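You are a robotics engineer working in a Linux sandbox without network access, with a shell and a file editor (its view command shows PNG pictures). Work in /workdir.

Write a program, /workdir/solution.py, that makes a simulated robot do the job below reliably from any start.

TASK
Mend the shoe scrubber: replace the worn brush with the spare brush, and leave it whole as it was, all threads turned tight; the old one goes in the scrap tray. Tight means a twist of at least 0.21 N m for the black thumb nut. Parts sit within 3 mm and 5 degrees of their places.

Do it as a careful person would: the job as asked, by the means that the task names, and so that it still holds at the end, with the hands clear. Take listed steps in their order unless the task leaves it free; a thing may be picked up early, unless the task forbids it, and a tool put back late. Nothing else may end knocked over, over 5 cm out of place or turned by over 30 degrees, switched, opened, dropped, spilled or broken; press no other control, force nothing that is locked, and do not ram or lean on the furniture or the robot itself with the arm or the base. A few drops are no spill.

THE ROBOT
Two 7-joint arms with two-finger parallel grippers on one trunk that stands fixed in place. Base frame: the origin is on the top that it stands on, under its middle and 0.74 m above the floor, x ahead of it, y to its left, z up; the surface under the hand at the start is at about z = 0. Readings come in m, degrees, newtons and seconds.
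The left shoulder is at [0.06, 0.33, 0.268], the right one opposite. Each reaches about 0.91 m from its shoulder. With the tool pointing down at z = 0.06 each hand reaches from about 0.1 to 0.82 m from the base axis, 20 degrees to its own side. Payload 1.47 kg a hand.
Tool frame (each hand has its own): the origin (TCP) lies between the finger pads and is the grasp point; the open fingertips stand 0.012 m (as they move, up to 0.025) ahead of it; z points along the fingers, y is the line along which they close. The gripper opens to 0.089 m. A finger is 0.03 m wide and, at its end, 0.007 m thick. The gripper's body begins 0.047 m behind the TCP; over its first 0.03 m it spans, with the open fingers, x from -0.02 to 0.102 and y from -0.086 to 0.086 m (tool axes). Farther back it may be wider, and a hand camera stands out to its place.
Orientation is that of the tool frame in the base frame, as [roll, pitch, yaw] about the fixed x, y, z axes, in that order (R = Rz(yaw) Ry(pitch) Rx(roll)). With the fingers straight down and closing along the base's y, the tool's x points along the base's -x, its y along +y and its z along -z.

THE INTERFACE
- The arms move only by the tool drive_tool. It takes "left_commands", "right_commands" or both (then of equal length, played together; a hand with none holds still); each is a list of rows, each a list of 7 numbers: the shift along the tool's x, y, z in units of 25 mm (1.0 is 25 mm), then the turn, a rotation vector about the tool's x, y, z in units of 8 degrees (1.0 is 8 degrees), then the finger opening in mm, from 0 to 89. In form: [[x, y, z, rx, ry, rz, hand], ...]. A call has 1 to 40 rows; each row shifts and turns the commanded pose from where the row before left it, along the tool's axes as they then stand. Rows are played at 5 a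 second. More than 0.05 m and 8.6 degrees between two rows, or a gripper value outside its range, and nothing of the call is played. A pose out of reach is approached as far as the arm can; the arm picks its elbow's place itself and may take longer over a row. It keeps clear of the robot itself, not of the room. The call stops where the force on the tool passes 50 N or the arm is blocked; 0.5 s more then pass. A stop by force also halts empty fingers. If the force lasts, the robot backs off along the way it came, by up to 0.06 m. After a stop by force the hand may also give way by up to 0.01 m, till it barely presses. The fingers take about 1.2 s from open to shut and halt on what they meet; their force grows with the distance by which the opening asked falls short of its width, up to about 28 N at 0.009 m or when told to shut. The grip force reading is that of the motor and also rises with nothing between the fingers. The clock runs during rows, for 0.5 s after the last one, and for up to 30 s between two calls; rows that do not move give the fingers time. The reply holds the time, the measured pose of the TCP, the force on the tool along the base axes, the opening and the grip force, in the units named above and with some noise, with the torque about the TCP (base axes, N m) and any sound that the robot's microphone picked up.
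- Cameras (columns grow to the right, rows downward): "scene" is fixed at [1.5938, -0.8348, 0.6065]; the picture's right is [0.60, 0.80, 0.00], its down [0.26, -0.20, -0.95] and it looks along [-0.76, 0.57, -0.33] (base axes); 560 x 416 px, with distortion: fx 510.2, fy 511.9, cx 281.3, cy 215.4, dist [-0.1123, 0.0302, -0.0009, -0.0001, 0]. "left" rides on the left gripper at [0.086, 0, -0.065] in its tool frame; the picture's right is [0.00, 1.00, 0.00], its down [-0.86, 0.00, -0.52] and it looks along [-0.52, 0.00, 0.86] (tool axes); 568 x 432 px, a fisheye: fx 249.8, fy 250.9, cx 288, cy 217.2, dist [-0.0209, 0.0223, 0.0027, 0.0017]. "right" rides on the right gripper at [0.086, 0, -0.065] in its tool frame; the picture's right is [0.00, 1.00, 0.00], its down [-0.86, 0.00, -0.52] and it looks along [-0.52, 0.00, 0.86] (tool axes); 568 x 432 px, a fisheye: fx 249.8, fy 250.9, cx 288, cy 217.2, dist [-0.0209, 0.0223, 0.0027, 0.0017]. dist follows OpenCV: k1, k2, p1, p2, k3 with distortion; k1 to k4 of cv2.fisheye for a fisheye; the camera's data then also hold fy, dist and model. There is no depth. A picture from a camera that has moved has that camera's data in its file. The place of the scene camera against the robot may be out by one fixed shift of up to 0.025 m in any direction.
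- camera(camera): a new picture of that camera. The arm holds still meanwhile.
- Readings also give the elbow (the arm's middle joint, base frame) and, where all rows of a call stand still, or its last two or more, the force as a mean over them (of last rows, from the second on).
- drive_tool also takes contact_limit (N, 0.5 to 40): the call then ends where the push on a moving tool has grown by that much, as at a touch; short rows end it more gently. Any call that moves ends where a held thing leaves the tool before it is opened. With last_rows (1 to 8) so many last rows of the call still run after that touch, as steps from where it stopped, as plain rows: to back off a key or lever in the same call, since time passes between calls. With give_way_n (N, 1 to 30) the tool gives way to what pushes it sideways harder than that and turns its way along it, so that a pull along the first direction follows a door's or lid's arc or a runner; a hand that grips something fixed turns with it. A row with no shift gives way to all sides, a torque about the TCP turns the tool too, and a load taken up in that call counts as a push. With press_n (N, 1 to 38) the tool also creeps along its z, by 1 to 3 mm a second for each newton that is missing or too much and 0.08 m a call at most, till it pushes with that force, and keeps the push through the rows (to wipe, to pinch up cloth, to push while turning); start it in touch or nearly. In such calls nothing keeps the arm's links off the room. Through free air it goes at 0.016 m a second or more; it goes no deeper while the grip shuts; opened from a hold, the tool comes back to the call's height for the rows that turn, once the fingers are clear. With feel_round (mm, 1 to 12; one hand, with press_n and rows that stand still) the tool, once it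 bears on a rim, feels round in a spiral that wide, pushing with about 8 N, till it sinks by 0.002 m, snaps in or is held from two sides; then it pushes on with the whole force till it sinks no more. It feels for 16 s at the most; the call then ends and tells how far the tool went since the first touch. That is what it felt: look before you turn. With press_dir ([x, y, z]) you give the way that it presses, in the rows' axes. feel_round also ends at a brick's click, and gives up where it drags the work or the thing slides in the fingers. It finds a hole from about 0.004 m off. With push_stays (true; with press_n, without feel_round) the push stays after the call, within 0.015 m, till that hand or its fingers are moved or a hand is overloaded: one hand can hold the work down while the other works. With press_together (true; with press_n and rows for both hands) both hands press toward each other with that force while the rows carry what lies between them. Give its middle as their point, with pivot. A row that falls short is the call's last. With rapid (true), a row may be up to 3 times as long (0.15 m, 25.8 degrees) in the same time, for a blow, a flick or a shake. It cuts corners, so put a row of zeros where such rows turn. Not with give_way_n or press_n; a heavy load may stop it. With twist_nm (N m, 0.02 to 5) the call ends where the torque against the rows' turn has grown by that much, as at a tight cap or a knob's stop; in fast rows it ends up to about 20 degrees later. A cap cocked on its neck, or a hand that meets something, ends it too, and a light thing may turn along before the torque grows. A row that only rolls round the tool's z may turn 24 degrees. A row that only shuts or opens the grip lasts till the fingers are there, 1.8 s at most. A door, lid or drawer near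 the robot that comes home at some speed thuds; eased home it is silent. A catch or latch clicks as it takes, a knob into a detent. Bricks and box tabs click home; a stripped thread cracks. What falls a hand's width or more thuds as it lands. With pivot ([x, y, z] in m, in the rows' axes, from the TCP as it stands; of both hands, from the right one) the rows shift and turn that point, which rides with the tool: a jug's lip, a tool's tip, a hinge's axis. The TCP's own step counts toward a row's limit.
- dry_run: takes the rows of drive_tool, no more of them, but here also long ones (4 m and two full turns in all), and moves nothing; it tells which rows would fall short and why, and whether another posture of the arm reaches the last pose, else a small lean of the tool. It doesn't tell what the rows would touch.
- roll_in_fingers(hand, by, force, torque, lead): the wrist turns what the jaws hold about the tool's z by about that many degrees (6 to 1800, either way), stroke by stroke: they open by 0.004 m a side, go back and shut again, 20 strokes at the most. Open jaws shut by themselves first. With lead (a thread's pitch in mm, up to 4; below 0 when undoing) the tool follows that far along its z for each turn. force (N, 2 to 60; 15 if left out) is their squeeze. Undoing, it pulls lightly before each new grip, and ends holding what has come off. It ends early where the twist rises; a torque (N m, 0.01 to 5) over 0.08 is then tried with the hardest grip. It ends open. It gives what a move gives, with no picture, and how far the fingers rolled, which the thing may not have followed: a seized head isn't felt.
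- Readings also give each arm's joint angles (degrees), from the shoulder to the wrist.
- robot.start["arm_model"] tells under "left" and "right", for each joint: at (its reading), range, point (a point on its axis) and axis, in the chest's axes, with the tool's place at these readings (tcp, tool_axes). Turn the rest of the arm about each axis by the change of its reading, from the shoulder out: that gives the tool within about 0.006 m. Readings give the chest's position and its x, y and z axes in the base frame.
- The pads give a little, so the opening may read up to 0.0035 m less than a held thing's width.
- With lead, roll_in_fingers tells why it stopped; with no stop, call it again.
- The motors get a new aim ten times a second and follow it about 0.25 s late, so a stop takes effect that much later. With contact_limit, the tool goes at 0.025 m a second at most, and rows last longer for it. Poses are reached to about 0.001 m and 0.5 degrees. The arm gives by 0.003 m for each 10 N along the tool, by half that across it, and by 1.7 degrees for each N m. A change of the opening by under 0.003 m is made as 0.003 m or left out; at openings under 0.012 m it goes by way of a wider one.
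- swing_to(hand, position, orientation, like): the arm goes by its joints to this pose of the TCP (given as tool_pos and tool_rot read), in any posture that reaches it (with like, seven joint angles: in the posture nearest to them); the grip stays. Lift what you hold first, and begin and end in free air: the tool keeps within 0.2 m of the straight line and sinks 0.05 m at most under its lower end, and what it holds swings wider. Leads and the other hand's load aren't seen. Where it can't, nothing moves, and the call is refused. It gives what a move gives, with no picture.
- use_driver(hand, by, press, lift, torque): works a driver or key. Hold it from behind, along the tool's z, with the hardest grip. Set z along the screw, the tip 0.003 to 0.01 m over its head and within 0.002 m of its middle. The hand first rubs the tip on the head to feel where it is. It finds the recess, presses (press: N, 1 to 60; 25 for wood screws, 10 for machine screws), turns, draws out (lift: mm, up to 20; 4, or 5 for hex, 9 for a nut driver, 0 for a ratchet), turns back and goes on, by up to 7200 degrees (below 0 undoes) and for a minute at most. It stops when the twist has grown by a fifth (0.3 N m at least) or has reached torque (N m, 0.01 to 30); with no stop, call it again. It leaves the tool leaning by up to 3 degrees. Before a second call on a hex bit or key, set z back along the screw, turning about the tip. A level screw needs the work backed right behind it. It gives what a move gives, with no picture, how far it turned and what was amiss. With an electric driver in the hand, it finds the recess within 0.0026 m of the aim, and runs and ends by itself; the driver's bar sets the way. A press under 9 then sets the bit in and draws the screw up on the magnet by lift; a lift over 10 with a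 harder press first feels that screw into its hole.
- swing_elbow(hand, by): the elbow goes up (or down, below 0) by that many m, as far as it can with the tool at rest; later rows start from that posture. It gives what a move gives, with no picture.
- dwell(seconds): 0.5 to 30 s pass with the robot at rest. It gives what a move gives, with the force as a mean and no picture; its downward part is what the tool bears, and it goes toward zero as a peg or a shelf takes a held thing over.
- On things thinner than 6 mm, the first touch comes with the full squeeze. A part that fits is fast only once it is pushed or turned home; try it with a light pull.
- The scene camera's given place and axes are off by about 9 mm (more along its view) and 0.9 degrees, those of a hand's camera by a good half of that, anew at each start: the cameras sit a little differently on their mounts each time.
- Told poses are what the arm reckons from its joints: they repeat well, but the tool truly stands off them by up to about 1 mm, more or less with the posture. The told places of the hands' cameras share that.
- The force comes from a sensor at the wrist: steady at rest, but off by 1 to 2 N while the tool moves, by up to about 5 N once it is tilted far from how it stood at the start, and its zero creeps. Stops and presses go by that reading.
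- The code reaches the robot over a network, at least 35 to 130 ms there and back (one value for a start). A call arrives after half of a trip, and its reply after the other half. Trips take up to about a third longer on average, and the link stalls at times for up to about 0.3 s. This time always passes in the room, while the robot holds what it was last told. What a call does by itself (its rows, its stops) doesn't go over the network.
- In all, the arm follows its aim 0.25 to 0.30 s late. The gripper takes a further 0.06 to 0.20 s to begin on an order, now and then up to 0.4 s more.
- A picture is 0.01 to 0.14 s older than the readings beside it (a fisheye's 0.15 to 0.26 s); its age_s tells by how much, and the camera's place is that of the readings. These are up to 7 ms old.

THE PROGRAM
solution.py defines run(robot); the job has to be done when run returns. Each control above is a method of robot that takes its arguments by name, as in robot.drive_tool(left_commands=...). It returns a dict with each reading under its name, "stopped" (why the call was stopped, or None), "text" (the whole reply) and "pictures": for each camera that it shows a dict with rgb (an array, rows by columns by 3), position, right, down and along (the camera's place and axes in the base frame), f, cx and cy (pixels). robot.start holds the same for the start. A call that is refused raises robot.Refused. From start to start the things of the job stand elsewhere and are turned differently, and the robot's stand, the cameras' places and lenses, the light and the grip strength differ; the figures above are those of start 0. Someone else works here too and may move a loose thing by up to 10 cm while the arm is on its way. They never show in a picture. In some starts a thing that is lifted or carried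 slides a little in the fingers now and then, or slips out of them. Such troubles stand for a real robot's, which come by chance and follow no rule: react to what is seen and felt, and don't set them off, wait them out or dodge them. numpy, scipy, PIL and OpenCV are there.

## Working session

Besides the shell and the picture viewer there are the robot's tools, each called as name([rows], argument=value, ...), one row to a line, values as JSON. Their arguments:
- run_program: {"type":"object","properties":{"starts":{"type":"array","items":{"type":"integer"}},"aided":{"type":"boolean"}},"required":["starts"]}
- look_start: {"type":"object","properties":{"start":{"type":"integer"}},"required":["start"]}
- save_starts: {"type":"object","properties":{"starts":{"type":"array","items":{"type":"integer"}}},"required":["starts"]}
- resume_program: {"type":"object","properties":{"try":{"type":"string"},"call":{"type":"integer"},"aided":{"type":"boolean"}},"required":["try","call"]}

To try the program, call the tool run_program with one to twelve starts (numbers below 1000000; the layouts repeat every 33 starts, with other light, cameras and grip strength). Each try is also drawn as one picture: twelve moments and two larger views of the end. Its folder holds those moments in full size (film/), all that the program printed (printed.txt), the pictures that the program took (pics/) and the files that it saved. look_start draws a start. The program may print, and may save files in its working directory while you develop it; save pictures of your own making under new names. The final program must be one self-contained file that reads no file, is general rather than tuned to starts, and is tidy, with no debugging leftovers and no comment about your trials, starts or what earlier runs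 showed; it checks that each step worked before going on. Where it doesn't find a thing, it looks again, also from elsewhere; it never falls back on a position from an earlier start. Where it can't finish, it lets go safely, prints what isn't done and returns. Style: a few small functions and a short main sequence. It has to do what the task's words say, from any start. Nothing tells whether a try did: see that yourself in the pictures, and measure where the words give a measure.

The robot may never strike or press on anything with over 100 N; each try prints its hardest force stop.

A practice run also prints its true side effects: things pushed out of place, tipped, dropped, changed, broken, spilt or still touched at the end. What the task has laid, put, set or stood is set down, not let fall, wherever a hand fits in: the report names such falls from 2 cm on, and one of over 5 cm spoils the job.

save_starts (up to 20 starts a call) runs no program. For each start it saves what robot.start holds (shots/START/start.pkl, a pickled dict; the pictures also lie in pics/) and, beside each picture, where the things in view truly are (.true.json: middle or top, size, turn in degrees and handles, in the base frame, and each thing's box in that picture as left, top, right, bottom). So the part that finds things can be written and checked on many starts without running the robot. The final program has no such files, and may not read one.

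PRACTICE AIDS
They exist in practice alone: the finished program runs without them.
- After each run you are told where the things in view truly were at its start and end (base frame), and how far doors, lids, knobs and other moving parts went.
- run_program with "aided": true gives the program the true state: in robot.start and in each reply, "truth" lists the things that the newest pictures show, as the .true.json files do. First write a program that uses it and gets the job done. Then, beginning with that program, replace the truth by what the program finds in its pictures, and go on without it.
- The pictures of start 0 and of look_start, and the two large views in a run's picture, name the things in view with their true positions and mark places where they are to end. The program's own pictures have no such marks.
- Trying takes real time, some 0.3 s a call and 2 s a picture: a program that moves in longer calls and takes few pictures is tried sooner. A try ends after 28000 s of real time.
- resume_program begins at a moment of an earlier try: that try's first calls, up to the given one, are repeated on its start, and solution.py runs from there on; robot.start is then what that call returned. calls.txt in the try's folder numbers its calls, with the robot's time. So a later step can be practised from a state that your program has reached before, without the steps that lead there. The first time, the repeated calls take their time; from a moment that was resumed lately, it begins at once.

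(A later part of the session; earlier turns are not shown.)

```bash
cd /workdir/src; cat b_vision.py
```

```text
# ---------------------------------------------------------------- seeing

def ramp(values, zero, one):
    return np.clip((values - zero) / (one - zero), 0, 1)


def sample(image, pixels):
    """The image's values at a 2-D array of pixel positions."""
    return cv2.remap(image, pixels.astype(np.float32), None, cv2.INTER_LINEAR)


def table_white(picture):
    """The logarithm of the table's colour, as that camera shows it."""
    levels = np.log(picture['rgb'][:330].reshape(-1, 3) + 6.0)
    tint = levels - levels[:, 1:2]
    grey = (norm(tint, axis=1) < 0.2) & (levels[:, 1] > 4.4)
    grey &= norm(tint - np.median(tint[grey], axis=0), axis=1) < 0.06
    return np.median(levels[grey], axis=0).astype(np.float32)


def sort_colours(rgb, white):
    """How surely each pixel has each of the colours that matter here."""
    levels = np.log(cv2.GaussianBlur(rgb, (0, 0), 0.6) + 6) - white
    light = levels[..., 1]
    warm, blue = levels[..., 0] - light, levels[..., 2] - light
    tint = np.hypot(warm, blue)
    green = ramp(warm, -0.06, -0.2)
    edges = cv2.dilate(ramp(np.hypot(*np.gradient(light)), 0.015, 0.04), np.ones((9, 9)))
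    return dict(green=green, moss=green, red=ramp(warm, 0.45, 0.7), brass=ramp(blue, -0.2, -0.4) * ramp(warm, 0, 0.08),
                wood=ramp(warm, 0.06, 0.14) * ramp(warm, 0.6, 0.45) * ramp(blue, -0.1, -0.2) * ramp(blue, -0.95, -0.7),
                yellow=ramp(-blue - 1.5 * warm, 0.05, 0.2) * ramp(warm, 0, 0.08) * ramp(light, -0.1, -0.4),
                black=ramp(light, -0.25, -0.9) * ramp(tint, 0.25, 0.15),
                brown=ramp(light, -0.7, -1.2) * ramp(warm, -0.08, 0) * ramp(tint, 0.6, 0.4),
                pale=ramp(tint, 0.17, 0.1) * ramp(light, -0.85, -0.6), steel=1 - cv2.GaussianBlur(edges, (0, 0), 2))


class View:
    """One picture of a hand camera."""

    def __init__(self, hand, picture):
        self.hand, self.picture, self.tool = hand, picture, hand.pose
        self.told = frame(*picture['position'])
        self.told[:3, :3] = Rotation.from_matrix(np.c_[picture['right'], picture['down'], picture['along']]).as_matrix()
        self.rgb = cv2.GaussianBlur(picture['rgb'].astype(np.float32), (0, 0), 0.6)
        self.colours = sort_colours(self.rgb, hand.white)
        self.past_fingers = np.zeros(self.rgb.shape[:2], np.float32)
        cv2.circle(self.past_fingers, (round(picture['cx']), round(picture['cy'])), 268, 1, -1)
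        self.past_fingers[:4], self.past_fingers[-4:] = 0, 0
        self.blank(self.past_fingers, fingers(hand.width), self.tool, 0)
        self.past_load = self.past_fingers.copy()
        if hand.load:
            self.blank(self.past_load, hand.load.solids, self.tool @ hand.held, 0.004)

    @property
    def camera(self):
        return self.told @ self.hand.mount

    def pixels(self, points, pose=np.eye(4), camera=None):
        x, y, z = np.moveaxis(moved(inv(self.camera if camera is None else camera) @ pose, points), -1, 0)
        radius = np.hypot(x, y) + 1e-12
        angle = np.arctan2(radius, z)
        scale = angle * np.polyval([*self.picture['dist'][::-1], 1], np.minimum(angle, 1.6) ** 2) / radius
        return np.stack([self.picture['f'] * scale * x + self.picture['cx'],
                         self.picture['fy'] * scale * y + self.picture['cy']], -1)

    def blank(self, mask, solids, pose, margin):
        for solid in solids:
            corners = self.pixels(lattice(solid.low - margin, solid.high + margin, (5, 5, 5)), pose)
            cv2.fillConvexPoly(mask, cv2.convexHull(corners.round().astype(np.int32)), 0)


def colour_map(views, colour, points):
    """How surely a 2-D array of points has a colour, near and steep views counting most; and which are seen at all."""
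    total, weights = 0, 1e-9
    for view in views:
        pixels, ray = view.pixels(points), view.camera[:3, 3] - points
        weight = sample(view.past_load, pixels) * ray[..., 2].clip(0) ** 2 / norm(ray, axis=-1) ** 4
        total, weights = total + weight * sample(view.colours[colour], pixels), weights + weight
    return (total / weights).astype(np.float32), weights > 1e-3


def floor_grid(middle, radius, cell):
    count = 2 * round(radius / cell) + 1
    corner = np.array([count // 2 * cell, count // 2 * cell, 0])
    return lattice(np.r_[middle, 0] - corner, np.r_[middle, 0] + corner, (count, count, 1)).reshape(count, count, 3)


def search(views, marks, turns, near, radius, cell=0.005):
    """Upright poses round a given one at which the marks suit the pictures, best first, with scores up to 1."""
    pad = int(max(norm(point[:2]) for point, _, _ in marks) / cell) + 1
    grid = floor_grid(near[:2, 3], radius + pad * cell, cell)
    size = len(grid) - 2 * pad
    layers = {}
    for point, colour, _ in marks:
        key = colour, round(point[2], 2)
        if key not in layers:
            shown, seen = colour_map(views, colour, grid + [0, 0, point[2]])
            layers[key] = np.where(seen, shown, np.float32(0.3))
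    yaws = heading(near) + (np.arange(-180, 180, 4 * len(turns)) / len(turns) if len(turns) <= 2 else np.zeros(1))
    scores = np.zeros((len(yaws), size, size), np.float32)
    for score, yaw in zip(scores, yaws):
        shifts = np.round(moved(frame(yaw=yaw), np.array([mark[0] for mark in marks])) / cell).astype(int) + pad
        for (point, colour, weight), (i, j, _) in zip(marks, shifts):
            score += weight * layers[colour, round(point[2], 2)][i:i + size, j:j + size]
    best = scores.max(0)
    peaks = np.argwhere((best == ndimage.maximum_filter(best, 9)) & (best > 0.15))
    found = [(best[i, j], frame(*grid[i + pad, j + pad], yaws[scores[:, i, j].argmax()])) for i, j in peaks]
    return sorted(found, key=lambda candidate: -candidate[0])


def resemblance(views, solids, pose):
    """How far the solids show their colours where they should be seen, judged by the one that does so least."""
    shares = []
    for solid in (solid for solid in solids if solid.colour not in (None, 'any', 'steel')):
        shown, seen, points = 0.0, 0.0, core(solid)
        for view in views:
            covered = hidden(points, (inv(pose) @ view.camera)[:3, 3], [s for s in solids if s is not solid])
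            pixels = view.pixels(points, pose)[None]
            weight = sample(view.past_load, pixels)[0] * ~covered
            shown, seen = shown + sample(view.colours[solid.colour], pixels)[0] @ weight, seen + weight.sum()
        shares += [shown / seen] if seen > 15 else []
    return min(shares, default=0.5)


def rims(solid, eye):
    """The level edges where a solid turns away from the eye: points, outward directions and directions along them."""
    flat, normals = outline(solid, 0.004)
    side_seen = (((eye[:2] - flat) * normals).sum(1) > 0) & (not solid.hole)
    for z, way in ((solid.low[2], -1), (solid.high[2], 1)):
        seen = side_seen != (way * (eye[2] - z) > 0)
        outward = np.c_[-normals, np.zeros(len(flat))] if solid.hole else np.c_[normals, np.full(len(flat), way)]
        yield np.c_[flat, np.full(len(flat), z)][seen], outward[seen], np.cross(outward[seen], [0, 0, 1])


def flanks(solid, eye):
    """The same for the two edges that run up its sides."""
    corners = lattice(solid.low[:2] + solid.corner, solid.high[:2] - solid.corner, (2, 2))
    rays = (corners - eye[:2]) / norm(corners - eye[:2], axis=1, keepdims=True)
    heights = np.arange(solid.low[2] + 0.002, solid.high[2] - 0.001, 0.003)[:, None]
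    for aside in (rays[:, ::-1] * [-1, 1], rays[:, ::-1] * [1, -1]):
        outer = np.argmax(rays @ aside.mean(0))
        points = np.r_[corners[outer] + solid.corner * aside[outer], 0] + heights * [0, 0, 1]
        yield points, np.tile([*aside[outer], 0], (len(points), 1)), np.tile([0, 0, 1], (len(points), 1))


def silhouette(solids, eye, upright):
    """The solids' edges that the eye sees against a background, with the colours inside them."""
    edges = []
    for solid in (solid for solid in solids if solid.colour not in (None, 'moss')):
        for points, outward, along in [*rims(solid, eye), *(() if upright else flanks(solid, eye))]:
            outside = points + 0.001 * outward * [1, 1, 0] * (-1 if solid.hole else 1)
            outside[:, 2] += np.copysign(0.0005, eye[2] - points[:, 2])
            seen = ~hidden(outside, eye, [s for s in solids if s is not solid])
            edges.append((points[seen], outward[seen], along[seen], np.full(seen.sum(), solid.colour)))
    return [np.concatenate(column) for column in zip(*edges)]


Edges = namedtuple('Edges', 'view points normals across pixels found blur')


def find_edges(view, solids, pose, reach, in_hand):
    """Look up to about `reach` pixels across each expected edge for a real one with the right colour inside it."""
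    points, normals, along, colours = silhouette(solids, (inv(pose) @ view.camera)[:3, 3], tilt(pose) < 30)
    pixels = view.pixels(points, pose)
    shown = sample(view.past_fingers if in_hand else view.past_load, pixels[None])[0] > 0.99
    points, normals, along, colours, pixels = (column[shown] for column in (points, normals, along, colours, pixels))
    if not shown.any():
        return Edges(view, points, normals, pixels, pixels, np.zeros(0, bool), np.zeros(0))
    along = view.pixels(points + 1e-4 * along, pose) - pixels
    along /= norm(along, axis=1, keepdims=True)
    across = along[:, ::-1] * [1, -1]
    across *= np.sign(((view.pixels(points + 1e-4 * normals, pose) - pixels) * across).sum(1, keepdims=True))
    steps = np.arange(-reach - 3, reach + 3.01, 0.5)
    lines = pixels[:, None] + across[:, None] * steps[:, None]
    profile = sum(sample(view.rgb, lines + k * along[:, None]) for k in (-1, 0, 1)) / 3
    slope = norm(profile[:, 2:] - profile[:, :-2], axis=2)[:, 5:-5]
    share = np.tile(-steps / 10, (len(lines), 1))
    for colour in set(colours) - {'any', 'steel'}:
        share[colours == colour] = sample(view.colours[colour], lines[colours == colour])
    contrast = np.maximum(share[:, :-12], share[:, 3:-9]) - np.minimum(share[:, 12:], share[:, 9:-3])
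    steps = steps[6:-6]
    score = slope.clip(0, 40) * contrast.clip(0, 1) * np.exp(-0.5 * (steps / reach) ** 2)
    score = score[:, 1:-1] * (slope[:, 1:-1] >= slope[:, :-2]) * (slope[:, 1:-1] > slope[:, 2:])
    best = score.argmax(1) + 1
    before, peak, after = (slope[np.arange(len(best)), best + k] for k in (-1, 0, 1))
    offset = steps[best] + 0.25 * (before - after) / np.minimum(before - 2 * peak + after, -1e-6)
    ragged = np.isin(colours, BRISTLES) * 0.3 / norm(moved(pose, points) - view.camera[:3, 3], axis=1)
    return Edges(view, points, normals, across, pixels + across * offset.clip(-reach, reach)[:, None],
                 score.max(1) > 4, np.hypot(1, ragged))


BRISTLES = ('yellow', 'brown', 'moss')
FLAT = (0.03, 0.03, 0, 0, 0, 0.3)           # how far a fit may shift (m) and turn (radians) a thing along each axis
ASKEW = (0.03, 0.03, 0.03, 0.2, 0.2, 0.3)
SLIDE = (0.005, 0.001, 0.005, 0.02, 0.05, 0.02)   # the same for a load, in the axes of the tool
CAMERA_PLAY = (0.004, 0.004, 0.008, 0.008, 0.008, 0.008)
ROUGH, FINE = (14, 10, 7, 5, 3, 2, 2), (5, 3, 2, 2)


def fit(views, solids, guess, play, reaches=ROUGH, in_hand=False, calibrate=False):
    """The pose near the guess that lays the solids' edges on the pictures', and the share of them that it explains.

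    A load moves about the grasp point. With `calibrate`, the place of the camera on its hand is corrected too.
    """
    hand = views[0].hand
    mount = hand.mount
    play = np.r_[play, np.multiply(CAMERA_PLAY, calibrate)]
    free = np.diag(play)[:, play > 0]
    shift = np.zeros(free.shape[1])
    pivot = views[0].tool if in_hand else frame(*guess[:3, 3])

    def posed(trial):
        return pivot @ nudge((free @ trial)[:6]) @ inv(pivot) @ guess

    def misses(trial, edges):
        pose, camera = posed(trial), mount @ nudge((free @ trial)[6:])
        return np.concatenate([((e.view.pixels(e.points, pose, e.view.told @ camera) - e.pixels) * e.across).sum(1)
                               / e.blur for e in edges])

    for reach in reaches:
        edges = [find_edges(view, solids, posed(shift), reach, in_hand) for view in views]
        found = np.concatenate([e.found for e in edges])
        if found.sum() < 6:
            return guess, 0.0
        miss = misses(shift, edges)
        slopes = np.array([(misses(shift + 1e-4 * axis, edges) - miss) / 1e-4 for axis in np.eye(len(shift))]).T
        step = np.zeros(len(shift))
        for _ in range(6):
            weighted = slopes.T * found / (1 + ((miss + slopes @ step) / (0.25 * reach)) ** 2)
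            step = -np.linalg.solve(weighted @ slopes + reach * np.eye(len(shift)), weighted @ miss + reach * shift)
        shift = shift + step
        hand.mount = mount @ nudge((free @ shift)[6:])
    explained = found & (np.abs(miss + slopes @ step) < 1.2)
    lengthwise = np.abs(np.concatenate([e.normals for e in edges])[:, 0]) > 0.7
    shares = [explained[group].mean() for group in (lengthwise, ~lengthwise) if group.sum() >= 6]
    return posed(shift), min(shares, default=0.0)
```

```bash
cd /workdir/src; cat c_hand.py
```

```text
# ---------------------------------------------------------------- moving

EASY_POSTURE = [-75, -28, 0, 122, 0, 87, 0]


class Hand:
    """One arm with its gripper, its camera and what it holds."""

    def __init__(self, robot, name, side):
        self.robot, self.name, self.side = robot, name, side
        self.readings = robot.start
        self.shoulder = np.array([0.06, 0.33 * side, 0.268])
        self.home = downward(0.145, 0.65 * side, HIGH, 180 + 75 * side)
        self.mount, self.calibrated = np.eye(4), False
        self.white = table_white(robot.start['pictures'][name])
        self.opening = self.width
        self.setbacks = []      # poses at which it has tried in vain to take or to leave something
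        self.load = self.grasp = None   # the part in the fingers, and how they took it
        self.gripped = self.held = None     # its pose in the tool's frame when it was taken, and as last seen

    def reading(self, name):
        return self.readings[f'{self.name}_{name}']

    @property
    def pose(self):
        return frame(*self.reading('tool_pos'), *self.reading('tool_rot')[::-1])

    @property
    def width(self):
        return self.reading('gripper_width')

    def bearing(self, pose):
        x, y = pose[:2, 3] - self.shoulder[:2]
        return np.degrees(np.arctan2(y, x))

    def wind(self, pose):
        """How far the wrist is turned from the middle of its range at this pose."""
        return wrap(heading(pose) - self.bearing(pose) - 180)

    def wound(self, point, wind, lean=0.0):
        return downward(*point, self.bearing(frame(*point)) + 180 + wind, lean)

    def strain(self, pose):
        """How awkward a pose is for the arm, with the way down to it; infinite if out of reach."""
        line = np.array([pose[:3, 3], pose[:3, 3] - 0.25 * pose[:3, 2]])     # the grasp point and the hand's root
        tip, root = line - self.shoulder
        crank = np.cross(np.cross(pose[:3, 2], tip * [1, 1, 0]), pose[:3, 2])
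        wrist = root - 0.076 * crank / norm(crank)
        stretch = max(norm(wrist), norm(wrist + [0, 0, max(HOVER - pose[2, 3], 0)]))
        from_other_arm = norm(line[:, :2] - self.shoulder[:2] * [1, -1], axis=1).min()
        cramped = norm(tip[:2]) < 0.11 or norm(root[:2]) < 0.16 or norm(wrist) < 0.125 or from_other_arm < 0.25
        if stretch > 0.628 or cramped or line[:, 0].min() < 0.08 or abs(self.wind(pose)) > 160:
            return np.inf
        setbacks = sum(norm(change(pose, other) / np.repeat([0.03, 0.7], 3)) < 1 for other in self.setbacks)
        return (((norm(tip[:2]) - 0.42) / 0.2) ** 2 + (max(0.42 - from_other_arm, 0) / 0.08) ** 2
                + (self.wind(pose) / 120) ** 2 + 20 * (1 + pose[2, 2]) + 15 * setbacks)

    def vantage(self, place, height):
        """The point over a place, or as near to that as may be, where the wrist can turn freely."""
        points = np.linspace([*place[:2, 3], height], [0.45, 0.25 * self.side, height], 30)
        return next(point for point in points if self.strain(self.wound(point, 0)) < 1.5)

    def look(self):
        return View(self, self.robot.camera(camera=self.name)['pictures'][self.name])

    def drive(self, steps, **limits):
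        """Play steps given in the tool's axes. Tells whether they were cut short; notices a load that is lost."""
        rows = [[*map(float, np.r_[step[:3] / 0.025, np.degrees(step[3:]) / 8]), 1000 * self.opening] for step in steps]
        for first in range(0, len(rows), 40):
            self.readings = self.robot.drive_tool(**{f'{self.name}_commands': rows[first:first + 40]}, **limits)
            if self.readings['stopped']:
                break
        if self.load and (self.width < self.opening + 0.004 or 'left the tool' in str(self.readings['stopped'])):
            part, self.load = self.load, None
            part.pose, part.level = frame(*(self.pose @ self.held)[:2, 3]), False
            raise Mishap(f'the {part.name} slipped out of the fingers')
        return bool(self.readings['stopped'])

    def follow(self, poses, speed, turn=8, **limits):
        """Go straight from pose to pose, turning by at most `turn` degrees in a row."""
        steps = []
        for whole in map(change, [self.pose, *poses], poses):
            count = int(max(norm(whole[:3]) / (speed / 5), np.degrees(norm(whole[3:])) / turn)) + 1
            steps += [change(nudge(whole * k / count), nudge(whole * (k + 1) / count)) for k in range(count)]
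        return self.drive(steps + [STILL], rapid=turn > 8, **limits)

    def move(self, goal, speed=0.1):
        self.follow([goal], speed)

    def creep(self, goal, force=6, speed=0.025):
        """Go slowly to a pose near by. Tells whether something was touched on the way."""
        return self.follow([goal], speed, contact_limit=force)

    def path(self, goal):
        """Poses on the way to a far goal that keep off the shoulder and turn the wrist within its range."""
        start = self.pose
        joint = self.side * self.reading('joint angles')[6]
        spin = self.wind(goal) - joint - wrap(self.wind(start) - joint) + wrap(self.bearing(goal) - self.bearing(start))
        lean = change(frame(yaw=spin) @ start, goal) * [0, 0, 0, 1, 1, 1]
        ends = np.array([start[:3, 3], goal[:3, 3]]) - self.shoulder
        nearest = min(0.26, *norm(ends[:, :2], axis=1))
        step, turn = (0.035, 7.5) if self.load else (0.06, 20)
        count = int(max(norm(ends[1] - ends[0]) / step, (abs(spin) + np.degrees(norm(lean))) / turn)) + 1
        poses = []
        for share in np.arange(1, count + 1) / count:
            point = ends[0] + share * (ends[1] - ends[0])
            point[:2] *= max(1, nearest / norm(point[:2]))
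            poses.append(frame(yaw=spin * share) @ start @ nudge(lean * share))
            poses[-1][:3, 3] = point + self.shoulder
        return poses

    def cruise(self, goal):
        self.follow(self.path(goal), *((0.22, 8) if self.load else (0.4, 24)))

    def rise(self, height=HOVER):
        if self.pose[2, 3] < height - 0.005:
            self.move(at_height(self.pose, height), 0.12)

    def swing(self, pose):
        """Go to a pose by the joints, which brings the elbow back to its usual place. Tells whether a way was found."""
        try:
            self.readings = self.robot.swing_to(hand=self.name, position=pose[:3, 3].tolist(), like=EASY_POSTURE,
                                                orientation=[180, 0, float(wrap(heading(pose) + 180))])
        except self.robot.Refused:
            return False
        return True

    def go_home(self):
        self.rise(HIGH)
        if not self.swing(self.home):
            self.cruise(self.home)
            self.swing(self.home)

    def grip(self, opening):
        self.opening = opening
        self.drive([STILL])

    def let_go(self):
        """Open the fingers round a load that rests on something, and draw the hand away."""
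        part, self.load = self.load, None
        part.pose = self.pose @ self.held
        if abs(self.pose[2, 1]) > 0.1:
            self.opening = self.width + 0.007
            self.move(raised(self.pose, 0.002), 0.004)
            self.creep(slipped_out(self.pose))
        else:
            self.grip(self.width + 0.012)
        self.move(drawn_back(self.pose, 0.05), 0.06)
        self.rise()

    def yield_step(self):
        """The step that lets the tool give way to the push of a fixed thing between its jaws."""
        return np.array([0, self.pose[:3, 1] @ self.reading('wrist_force') / STIFFNESS, 0, 0, 0, 0])

    def spin(self, angle, rise, first=STILL, row=ROLL, **limits):
        """Turn anticlockwise on the spot while rising a little. Tells whether a limit ended the turn."""
        count = int(abs(angle) / row) + 1
        step = -np.array([0, 0, rise, 0, 0, np.radians(angle)]) / count
        return self.drive([first] + [step] * count + [STILL], rapid=row > 8, **limits)

    def twist(self, angle, **options):
        """Turn a gripped nut, following its thread."""
        return self.spin(angle, LEAD * angle / 360, self.yield_step(), **options)
```

```bash
cd /workdir/src; sed -n 1,300p d_job.py
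```

```text
# ---------------------------------------------------------------- the bench

TABLE = frame(0.5, 0.1)
LOOKOUTS = [(0.36, 0.36), (0.36, -0.22), (0.3, 0.1), (0.55, -0.2), (0.35, 0.6), (0.3, -0.4)]    # left and right by turns


class Bench:
    """What is where on the table, and how the hands get about over it."""

    def __init__(self, robot):
        self.hands = [Hand(robot, 'left', 1), Hand(robot, 'right', -1)]
        self.lookouts = [(self.hands[k % 2], frame(*place)) for k, place in enumerate(LOOKOUTS)]
        self.nuts = [make_nut(yaw) for yaw in (0, 180)]
        self.side_brushes = [make_side_brush(yaw) for yaw in (0, 180)]
        self.worn, self.spare = make_sole_brush('worn brush', 'brown'), make_sole_brush('spare brush', 'yellow')
        self.spare.level = False
        self.scrubber = Thing('scrubber', BASE)
        self.scrubber.parts = [*self.nuts, *self.side_brushes, self.worn]
        self.tray, self.leaflet = Thing('scrap tray', TRAY), Thing('leaflet', LEAFLET, (0,))
        self.stand = Thing('robot', STAND)
        self.stand.pose = np.eye(4)
        self.grid = floor_grid(TABLE[:2, 3], 0.6, 0.01)
        self.bare = None    # the cells of the grid where the table top is seen

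    def things(self, but=()):
        """All that stands on the table by itself."""
        skipped = [*but, *self.scrubber.parts, *(hand.load for hand in self.hands)]
        return [thing for thing in (self.stand, self.leaflet, self.scrubber, self.tray, self.worn, self.spare,
                                    *self.nuts, *self.side_brushes) if thing.pose is not None and thing not in skipped]

    def holder(self, part):
        return self.scrubber if part in self.scrubber.parts else part

    def pose_of(self, part):
        return self.scrubber.pose @ part.seat if part in self.scrubber.parts else part.pose

    def host(self, part):
        return self.tray if part is self.worn else self.scrubber

    def places(self, part):
        """The poses at which a part may end."""
        if part is self.worn:
            return [self.tray.pose @ frame(x, y, 0.004, turn)
                    for x in (0, -0.018, 0.018) for y in (0, -0.016, 0.016) for turn in part.turns]
        return [self.scrubber.pose @ part.seat @ frame(yaw=turn) for turn in part.turns]

    def hand_with(self, part):
        return next((hand for hand in self.hands if hand.load is part), None)

    def gaps(self, poses, balls, but=()):
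        """For each ball that rides on the tool, its least gap to the things round it at any of the poses."""
        middles = np.array([moved(pose, balls[:, :3]) for pose in poses])
        return np.min([distance(moved(inv(thing.pose), middles), thing.solids) for thing in self.things(but)],
                      axis=(0, 1)) - balls[:, 3]

    def effort(self, hand, pose, width=0.06, but=()):
        """How awkward and how cramped a pose is; infinite if the hand cannot come down to it."""
        strain, balls = hand.strain(pose), hand_balls(width)
        heights = moved(pose, balls[:, :3])[:, 2] - balls[:, 3]
        if strain == np.inf or heights.min() < -0.005:
            return np.inf
        gaps = self.gaps([pose, raised(pose, 0.03), at_height(pose, max(HOVER, pose[2, 3]))], balls, but)
        if gaps[:-8].min() < 0:
            return np.inf
        return strain + (max(0.03 - gaps.min(), 0) / 0.012) ** 2 + 4000 * np.r_[0.003 - gaps, 0.001 - heights].clip(0).sum()

    def travel(self, hand, goal):
        """Fly to a pose in free air, no higher than needed, with the other hand out of the way."""
        for other in self.hands:
            if other is not hand and apart(other.pose, other.home) > 0.02:
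                other.go_home()
        if not hand.load and abs(hand.reading('joint angles')[4]) > 65:
            hand.go_home()
        if not self.fly(hand, goal):
            hand.go_home()
            if not self.fly(hand, goal):
                raise Mishap(f'the {hand.name} hand did not get where it was sent')

    def fly(self, hand, goal):
        hand.rise()
        balls = hand_balls()
        if hand.load:
            balls = np.r_[balls, np.pad(moved(hand.held, hand.load.skin[::3]), ((0, 0), (0, 1)))]
        for height in (0, 0.27, HIGH):
            if self.gaps([at_height(pose, max(pose[2, 3], height)) for pose in hand.path(goal)], balls).min() > 0.025:
                break
        hand.rise(height)
        hand.cruise(at_height(goal, max(goal[2, 3], height)))
        if height > goal[2, 3]:
            hand.move(goal)
        return norm(change(hand.pose, goal) / [1, 1, 1, 5, 5, 5]) < 0.02

    def look_round(self, hand, place, height, lean=0.0):
        """Three views from over a place, each facing another way."""
        views = []
        for wind in np.array([1, 0, -1]) * np.copysign(110, hand.wind(hand.pose)):
            poses = [hand.wound(hand.vantage(place, z), wind, lean) for z in np.arange(height, HIGH + 0.05, 0.04)]
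            self.travel(hand, next((pose for pose in poses if self.gaps([pose], hand_balls()).min() > 0.02), poses[-1]))
            views.append(hand.look())
        return views

    def vacant(self, thing, pose):
        """Whether a thing could be at a pose: on the table, and not inside another thing."""
        if not isinstance(thing, Part):
            return True
        inside = self.gaps([pose], np.pad(core(thing.solids[0]), ((0, 0), (0, 1))), but=[thing, self.tray]) == 0
        return pose[0, 3] > 0.03 and inside.mean() < 0.2

    def candidates(self, views, thing, near, radius, stance=np.eye(4)):
        """Likely poses of a thing in a stance, with their scores."""
        found = search(views, colour_marks(placed(thing.solids, stance)), thing.turns, near, radius)
        return [(score, pose @ stance) for score, pose in found if self.vacant(thing, pose @ stance)]

    def guesses(self, views, part, near, radius, height):
        """Poses from which to begin fitting a part that may lie in any way on something of that height."""
        return [part.pose] + [pose for stance in part.stances
                              for _, guess in self.candidates(views, part, near, radius, raised(stance, height))[:3]
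                              for pose in part.variations(guess)]

    def footing(self, part, pose):
        """How far a part at this pose is from resting, on the table in one of its stances or on another thing."""
        heights, *resting = (np.sort(moved(at, part.skin)[:, 2]) for at in (pose, *part.stances))
        gaps = self.gaps([pose], np.pad(part.skin, ((0, 0), (0, 1))), but=[part, self.stand, self.leaflet])
        return min(np.abs(resting - heights).mean(1).min(), gaps.min() - min(heights[0], 0))

    def survey(self):
        """Find the scrubber, the spare, the tray, the leaflet and the bare table, from more places if need be."""
        views = []
        for hand in self.hands:
            hand.go_home()
        for first in range(0, len(self.lookouts), 2):
            for hand, place in self.lookouts[first:first + 2]:
                views += self.look_round(hand, place, HIGH + 0.03, lean=-15)
                found = search(views[-3:], leaflet_marks(), self.leaflet.turns, TABLE, 0.6, 0.008)
                if self.leaflet.pose is None and found and found[0][0] > 0.68:
                    self.leaflet.pose = found[0][1]
            for thing, least in ((self.scrubber, 0.25), (self.tray, 0.4), (self.spare, 0.4)):
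                found = self.candidates(views, thing, TABLE, 0.6)
                thing.pose = found[0][1] if found and found[0][0] > least else None
            missing = [thing.name for thing in (self.scrubber, self.tray, self.spare) if thing.pose is None]
            if not missing and self.leaflet.pose is not None:
                break
        if missing:
            raise Trouble(f'the {" and the ".join(missing)} cannot be found')
        self.bare = (colour_map(views, 'pale', self.grid)[0] > 0.6) & (self.grid[..., 0] > 0.08)

    def calibrate(self, hand):
        """Learn how the camera sits on the hand from three views of the scrubber."""
        if apart(frame(*hand.vantage(self.scrubber.pose, HOVER)), self.scrubber.pose) < 0.11:
            views = self.look_round(hand, self.scrubber.pose, HOVER)
            found = self.candidates(views, self.scrubber, self.scrubber.pose, 0.13)
            if found:
                self.scrubber.pose = found[0][1]
            pose, share = fit(views, self.scrubber.solids, self.scrubber.pose, FLAT, calibrate=True)
            if share < 0.5:
                hand.mount = np.eye(4)
                raise Mishap('the views of the scrubber do not agree')
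            self.scrubber.pose, hand.calibrated = pose, True

    def sight(self, views, thing, place, radius):
        """Find a thing afresh in the views, within some way of a place. Tells whether it is there."""
        near = frame(*place[:2, 3], 0, heading(thing.pose))
        for view, twin in product(views, self.nuts):
            if thing in self.nuts and twin is not thing:
                view.blank(view.past_load, twin.solids, self.pose_of(twin), 0.002)
        if thing.level:
            fits = (fit(views, thing.solids, at_height(guess, thing.pose[2, 3]), FLAT)
                    for _, guess in self.candidates(views, thing, near, radius)[:3])
            found = next((pose for pose, share in fits if share > 0.4 and self.vacant(thing, pose)), None)
        else:
            found = self.sight_fallen(views, thing, near, radius)
        thing.pose = thing.pose if found is None else found
        return found is not None

    def sight_fallen(self, views, part, near, radius):
        """The best rated pose of a part that may lie in any way, or None."""
        best, found = 1.2, None
        for height in np.arange(0.003, 0.1, 0.015):
            for guess in self.guesses(views, part, near, radius, height):
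                rating, pose = self.rate(views, part, guess)
                best, found = (rating, pose) if rating > best else (best, found)
            if best > 1.55:
                break
        return found

    def rate(self, views, part, guess):
        """Fit a fallen part and judge that by its edges, colours and footing. A view that the scrubber blocks is left out."""
        pose, share = fit(views, part.solids, guess, ASKEW)
        if share > 0.4:
            inside = moved(inv(self.scrubber.pose) @ pose, core(part.solids[0]))
            blocked = [hidden(inside, (inv(self.scrubber.pose) @ view.camera)[:3, 3], self.scrubber.solids).mean() for view in views]
            if max(blocked) > 0.25:
                views = [views[k] for k in np.argsort(blocked)[:-1]]
                pose, share = fit(views, part.solids, pose, ASKEW, FINE)
        if share < 0.58 or not self.vacant(part, pose):
            return 0, pose
        return share + resemblance(views, part.solids, pose) - 30 * self.footing(part, pose), pose

    def locate(self, hand, thing):
        """Measure where a thing is from over it; if it is gone, look for it from higher up and from elsewhere."""
        if thing.level and self.sight([hand.look()], thing, thing.pose, 0.12):
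            return
        thing.level = not isinstance(thing, Part)
        last = thing.pose
        if self.inspect(hand, thing, 0.2) and (apart(last, thing.pose) < 0.1 or self.inspect(self.nearest_hand(thing), thing)):
            return
        for looker, place in [(hand, last), *self.lookouts]:
            seen = self.sight(self.look_round(looker, place, HIGH), thing, place, 0.3)
            if seen and self.inspect(self.nearest_hand(thing), thing):
                return
        raise Trouble(f'the {thing.name} cannot be found')

    def inspect(self, hand, thing, radius=0.05):
        """Find a thing from three sides, close over the place where it is thought to be. Tells whether it is there."""
        found = self.sight(self.look_round(hand, thing.pose, HOVER + thing.pose[2, 3] / 2), thing, thing.pose, radius)
        if found and tilt(thing.pose) < 4 and abs(thing.pose[2, 3]) < 0.003:
            thing.pose, thing.level = frame(*thing.pose[:2, 3], 0, heading(thing.pose)), True
        return found

    def confirm(self, view, thing):
        """Refine a thing's pose from close by."""
        pose, share = fit([view], thing.solids, thing.pose, FLAT, FINE)
        if share > 0.3:
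            thing.pose = pose
        elif thing.level or resemblance([view], thing.solids[:1], thing.pose) < 0.5:
            raise Mishap(f'the {thing.name} has been moved')

    def nearest_hand(self, part):
        return min((hand for hand in self.hands if hand.calibrated),
                   key=lambda hand: apart(frame(*hand.vantage(part.pose, HOVER)), part.pose) + apart(hand.pose, part.pose) / 20)

    def parking_places(self, hand):
        """Poses on clear table for the hand's load, with room for the fingers, the nearest and roomiest first."""
        part, clear = hand.load, self.bare.copy()
        for thing in self.things():
            clear &= distance(moved(inv(thing.pose), self.grid + [0, 0, 0.012]), thing.solids) > 0.009
        room = ndimage.distance_transform_edt(np.pad(clear, 1))[1:-1, 1:-1] * 0.01
        stance = part.resting(hand.grasp.tipped)
        jaws = moved(inv(hand.held), np.array([[0, side * (hand.width / 2 + 0.02), 0] for side in (1, -1)]))
        footprint = np.r_[moved(stance, np.r_[jaws, part.skin]), part.skin]
        reach = norm(self.grid[..., :2] - hand.shoulder[:2], axis=-1)
        way = norm(self.grid[..., :2] - hand.pose[:2, 3], axis=-1)
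        places = []
        for yaw in range(0, 360, 15):
            shifts = np.round(moved(frame(yaw=yaw), footprint)[:, :2] / 0.01).astype(int)
            least = np.min([np.roll(room, -shift, (0, 1)) for shift in np.unique(shifts, axis=0)], axis=0)
            cost = way / 0.1 + (0.05 - least).clip(0) / (0.003 if hand.grasp.makeshift else 0.01) + ((reach - 0.42) / 0.2) ** 2
            cost[(least < 0.02) | (reach < 0.24) | (reach > 0.64)] = np.inf
            for i, j in np.argwhere((cost == ndimage.minimum_filter(cost, 5)) & (cost < np.inf)):
                pose = frame(*self.grid[i, j], yaw) @ stance
                tool = raised(pose @ inv(hand.held), 0.004)
                effort = max(self.effort(hand, at, hand.width + 0.012) for at in (tool, slipped_out(tool)))
                places.append((cost[i, j] + effort, pose))
        return [pose for cost, pose in sorted(places, key=lambda place: place[0]) if cost < np.inf]

    def best_place(self, hand, part, grasp):
        """The effort of putting a part into the handiest of its places with this grasp, and that place's number."""
        if grasp.makeshift:
            return np.inf, None
        return min((self.effort(hand, place @ grasp.pose, but=[part, self.host(part)]) + 0.02 * number, number)
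                   for number, place in enumerate(self.places(part)))

    def best_grasp(self, part, pose):
        """The hand and grasp that take a part at a pose most easily, and whether they also reach its place."""
        seated, options = part in self.scrubber.parts, []
        for hand, grasp in product(self.hands, part.grasps):
            allowed = not seated if grasp.makeshift else hand.calibrated and tilt(pose) < 20
            if allowed and tilt(pose @ grasp.pose) > (179 if seated else 128):
                taking = self.effort(hand, pose @ grasp.pose, grasp.width + 0.019, but=[self.holder(part)])
                if taking < np.inf:
                    leaving = self.best_place(hand, part, grasp)[0]
                    detour = 40 + 0.1 * (180 - tilt(grasp.pose)) + 0.3 * tilt(grasp.tipped) + 100 * abs(grasp.pose[0, 3])
                    options.append((taking + min(leaving, detour), hand, grasp, leaving < np.inf))
        return min(options, key=lambda option: option[0])[1:] if options else (None, None, False)


# ---------------------------------------------------------------- the steps of the job

def check_load(hand, view):
    """Measure how the load sits in the fingers."""
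    pose, share = fit([view], hand.load.solids, view.tool @ hand.gripped, SLIDE, in_hand=True)
    if share > 0.3:
        hand.held = inv(view.tool) @ pose


def approach(bench, part):
    """Choose a hand and a grasp, and bring the open fingers to just over the part. Returns those two."""
    holder = bench.holder(part)
    if not holder.level:
        bench.locate(bench.nearest_hand(part), part)
    hand, grasp, _ = bench.best_grasp(part, bench.pose_of(part))
    if hand is None:
        raise Trouble(f'no hand can get at the {part.name}')
    hand.opening = grasp.width + 0.019
    hand.setbacks.append(bench.pose_of(part) @ grasp.pose)
    planned = drawn_back(bench.pose_of(part) @ grasp.pose, 0.045)
    bench.travel(hand, at_height(planned, HOVER))
    if holder.level:
        bench.locate(hand, holder)
```

```bash
cd /workdir/src; sed -n 300,570p d_job.py
```

```text
        bench.locate(hand, holder)
    goal = drawn_back(bench.pose_of(part) @ grasp.pose, 0.045)
    if apart(goal, planned) > 0.04 or norm(change(planned, goal)[3:]) > 0.3:
        raise Mishap(f'the {part.name} has been moved')
    bench.travel(hand, at_height(goal, HOVER))
    if hand.creep(goal):
        raise Mishap(f'something is in the way over the {part.name}')
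    bench.confirm(hand.look(), holder)
    return hand, grasp


def take(bench, part):
    """Grip a part, free it and lift it. Returns the hand that has it."""
    hand, grasp = approach(bench, part)
    seated = part in bench.scrubber.parts
    goal = bench.pose_of(part) @ grasp.pose
    hand.move(drawn_back(goal, 0.045))
    if hand.creep(goal, 5):
        hand.move(drawn_back(hand.pose, 0.002))
    short = hand.pose[2, 3] - goal[2, 3]
    if short < 0.008:
        hand.grip(grasp.width - 0.016)
    if short >= 0.008 or abs(hand.width - grasp.width) > (0.007 if grasp.makeshift else 0.004):
        hand.grip(grasp.width + 0.019)
        hand.move(drawn_back(hand.pose, 0.045))
        raise Mishap(f'the fingers did not get round the {part.name}')
    held = inv(drawn_back(goal, short)) @ bench.pose_of(part)
    if seated and part.threaded:
        unscrew(bench, hand, part)
    if seated:
        bench.scrubber.parts.remove(part)
    hand.load, hand.grasp, hand.gripped, hand.held = part, grasp, held, held
    start = hand.pose
    if hand.creep(raised(start, max(part.entry * seated, 0.02)), 15):
        hand.creep(start)
        hand.let_go()
        part.level = False
        raise Mishap(f'the {part.name} does not come away')
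    hand.setbacks.pop()
    hand.rise()
    return hand


def set_down(bench, hand, pose):
    """Lower the load till it rests at a pose, and let go of it."""
    part, makeshift = hand.load, hand.grasp.makeshift
    hand.setbacks.append(pose @ inv(hand.held))
    bench.travel(hand, at_height(pose @ inv(hand.held), HOVER))
    check_load(hand, hand.look())
    goal = pose @ inv(hand.held)
    hand.move(at_height(goal, HOVER))
    doubt = 0.02 if makeshift else 0.007
    touched = hand.creep(raised(goal, doubt), 5) or hand.creep(raised(goal, -doubt), 4, speed=0.008)
    if not touched or hand.pose[2, 3] > goal[2, 3] + doubt:
        bench.bare &= norm(bench.grid - pose[:3, 3], axis=-1) > 0.05
        raise Mishap(f'the {part.name} found no footing')
    hand.setbacks.pop()
    hand.let_go()
    part.pose, part.level = pose, not makeshift


def park(bench, hand):
    """Put the load on clear table, where it can be taken again and brought to its place."""
    part = hand.load
    for pose in bench.parking_places(hand)[:80]:
        upright = frame(*pose[:2, 3], 0, np.degrees(np.arctan2(pose[1, 0], pose[0, 0])))
        if bench.best_grasp(part, upright)[2]:
            set_down(bench, hand, pose)
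            return bench.locate(hand, part)
    raise Trouble(f'there is no room to put the {part.name} down')


def bring(bench, part):
    """Carry a part to over its place, changing the grip on the way if need be. Returns the hand and the place's number."""
    for _ in range(TRIES):
        hand = bench.hand_with(part) or take(bench, part)
        effort, choice = bench.best_place(hand, part, hand.grasp)
        if effort == np.inf:
            park(bench, hand)
            continue
        planned = at_height(bench.places(part)[choice] @ inv(hand.held), HOVER)
        aside = 0.12 if bench.host(part) is bench.tray else 0       # the load would hide the tray
        bench.travel(hand, min((planned @ frame(y=y) for y in (aside, -aside)), key=lambda pose: bench.effort(hand, pose)))
        bench.locate(hand, bench.host(part))
        goal = bench.places(part)[choice] @ inv(hand.held)
        if apart(goal, planned) < 0.02 and abs(wrap(heading(goal) - heading(planned))) < 10:
            bench.travel(hand, at_height(goal, HOVER))
            return hand, choice
    raise Trouble(f'the {part.name} cannot be brought to its place')


def stroke_range(bench, hand):
    """The wrist's turns between which the hand can swing round a nut without meeting anything."""
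    ends = []
    for way in (-1, 1):
        wind = np.clip(hand.wind(hand.pose), -141, 141)
        while abs(wind) < 141 or wind * way < 0:
            further = np.clip(wind + 12 * way, -141, 141)
            if bench.gaps([hand.wound(hand.pose[:3, 3], further)], hand_balls(), [bench.scrubber]).min() < 0.012:
                break
            wind = further
        ends.append(wind)
    return ends


def swing_back(hand, nut, wind):
    """Open the fingers round a nut on its stud and turn the wrist to where the next stroke begins."""
    centring = hand.yield_step()
    hand.grip(NUT_WIDTH + 0.011)
    hand.spin(wind - hand.wind(hand.pose), nut.seat[2, 3] + 0.028 - hand.pose[2, 3], centring)


def unscrew(bench, hand, nut):
    """Undo a gripped nut, stroke by stroke, till a light pull lifts it off its stud."""
    first, last = stroke_range(bench, hand)
    for _ in range(int(12 * 360 / (last - first + 20))):
        angle = max(last - hand.wind(hand.pose), 0)
        hand.twist(angle)
        nut.seat[2, 3] = min(nut.seat[2, 3] + LEAD * angle / 360, THREAD_TOP)
        if nut.seat[2, 3] == THREAD_TOP and not hand.creep(raised(hand.pose, 0.008), 4, speed=0.005):
            return
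        swing_back(hand, nut, first)
        hand.grip(NUT_WIDTH - 0.012)
    raise Trouble('a thumb nut does not come off')


def tighten(hand, room, slack):
    """Turn a gripped nut on in small steps, by `room` degrees at most. Tells whether it bears the full twist."""
    twists = []
    for _ in range(int(room / 4)):
        hand.twist(-4, row=8)
        twists.append(hand.reading('torque')[2] - slack)
        if len(twists) >= 3 and np.mean(twists[-3:]) >= TIGHT:
            return True
        if len(twists) >= 12 and np.mean(twists[-8:]) < 0.05:
            break
    return False


def screw_on(bench, hand, nut):
    """Run a nut down its stud, slowly towards the end, and tighten it."""
    last, first = stroke_range(bench, hand)
    for _ in range(int(12 * 360 / (first - last + 20))):
        start = hand.wind(hand.pose)
        met = hand.twist(min(last - start, 0), row=ROLL if nut.seat[2, 3] > NUT_SEAT + 1.2 * LEAD else 8, twist_nm=0.1)
        nut.seat[2, 3] = max(nut.seat[2, 3] + LEAD * (hand.wind(hand.pose) - start) / 360, NUT_SEAT)
        swing_back(hand, nut, first)
        slack = hand.reading('torque')[2]
        hand.grip(NUT_WIDTH - 0.012)
        if met and tighten(hand, first - last, slack):
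            nut.seat[2, 3] = NUT_SEAT
            hand.grip(NUT_WIDTH + 0.014)
            return hand.rise()
    raise Trouble('a thumb nut does not get tight')


def line_up(bench, hand, choice, height):
    """Hold the load true over its seat, judged by one picture of both. Returns the tool's pose when it is home."""
    for _ in range(3):
        goal = bench.places(hand.load)[choice] @ inv(hand.held)
        if hand.creep(raised(goal, height)):
            raise Mishap(f'something is in the way of the {hand.load.name}')
        view = hand.look()
        check_load(hand, view)
        bench.confirm(view, bench.scrubber)
        goal = bench.places(hand.load)[choice] @ inv(hand.held)
        if apart(goal, hand.pose) < 0.0007 and norm(change(hand.pose, goal)[3:]) < 0.012:
            break
    return goal


def slide_home(hand, goal):
    """Lower the load on to its pins or stud, feeling for the hole if it lands beside it. Tells whether it is home."""
    for tries_left in (2, 1, 0):
        if not hand.creep(raised(goal, 0.004), 7, speed=0.015):
            hand.creep(raised(goal, -0.004), 7, speed=0.006)
        short = hand.pose[2, 3] - goal[2, 3]
        if short < 0.0027 or not tries_left:
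            return short < 0.0027
        if short > 0.6 * hand.load.entry:
            hand.drive([STILL] * 2, press_n=8, feel_round=4)
        else:
            hand.drive([STILL] * 8, press_n=12)
        goal = at_height(hand.pose, goal[2, 3])


def take_off(bench, part):
    """Take a part off the scrubber and stand it on the table."""
    for _ in range(TRIES):
        park(bench, bench.hand_with(part) or take(bench, part))
        if part.level:
            return
    raise Trouble(f'the {part.name} does not stay upright')


def scrap(bench, part):
    hand, choice = bring(bench, part)
    set_down(bench, hand, bench.places(part)[choice])
    bench.locate(hand, bench.tray)
    bench.locate(hand, part)
    if not in_tray(bench, part):
        raise Mishap(f'the {part.name} is not in the scrap tray')


def in_tray(bench, part):
    ends = moved(inv(bench.tray.pose) @ part.pose, np.array([[-0.08, 0, 0], [0.08, 0, 0]]))
    return distance(ends, TRAY).max() < 0.004


def put_on(bench, part):
    hand, choice = bring(bench, part)
    check_load(hand, hand.look())
    height = 0.035 if part is bench.spare else STUD_TOP + 0.008 - part.seat[2, 3]
    if not slide_home(hand, line_up(bench, hand, choice, height)):
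        hand.creep(raised(hand.pose, height), 15)
        park(bench, hand)
        raise Mishap(f'the {part.name} did not go home')
    bench.scrubber.parts.append(part)
    if part.threaded:
        hand.load = None
        screw_on(bench, hand, part)
    else:
        hand.let_go()


def persist(step, bench, subject):
    """Do a step of the job, beginning it anew from what is then to be seen whenever it goes wrong."""
    for tries_left in reversed(range(TRIES)):
        try:
            return step(bench, subject)
        except Mishap as mishap:
            if not tries_left:
                raise
            print(f'Trying again: {mishap}.')


def withdraw(bench):
    """Put down whatever is still held, and take the hands away."""
    for hand in bench.hands:
        try:
            if hand.load:
                hand.rise()
                set_down(bench, hand, (bench.parking_places(hand) or [at_height(hand.pose @ hand.held, 0)])[0])
        except (Trouble, hand.robot.Refused):
            if hand.load:
                hand.let_go()
        hand.grip(0.08)
        hand.go_home()


def run(robot):
    bench = Bench(robot)
    steps = [*((take_off, part, f'taking off a {part.name}') for part in bench.nuts + bench.side_brushes),
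             (scrap, bench.worn, 'putting the worn brush in the scrap tray'),
             (put_on, bench.spare, 'fitting the spare brush'),
             *((put_on, part, f'putting back a {part.name}') for part in bench.side_brushes + bench.nuts)]
    try:
        bench.survey()
        for hand in reversed(bench.hands):
            persist(Bench.calibrate, bench, hand)
        while steps:
            persist(steps[0][0], bench, steps[0][1])
            steps.pop(0)
        print('The scrubber is mended.')
    except (Trouble, robot.Refused) as trouble:
        print(f'Stopped: {trouble}. Not done: {", ".join(step[2] for step in steps)}.')
    withdraw(bench)
```

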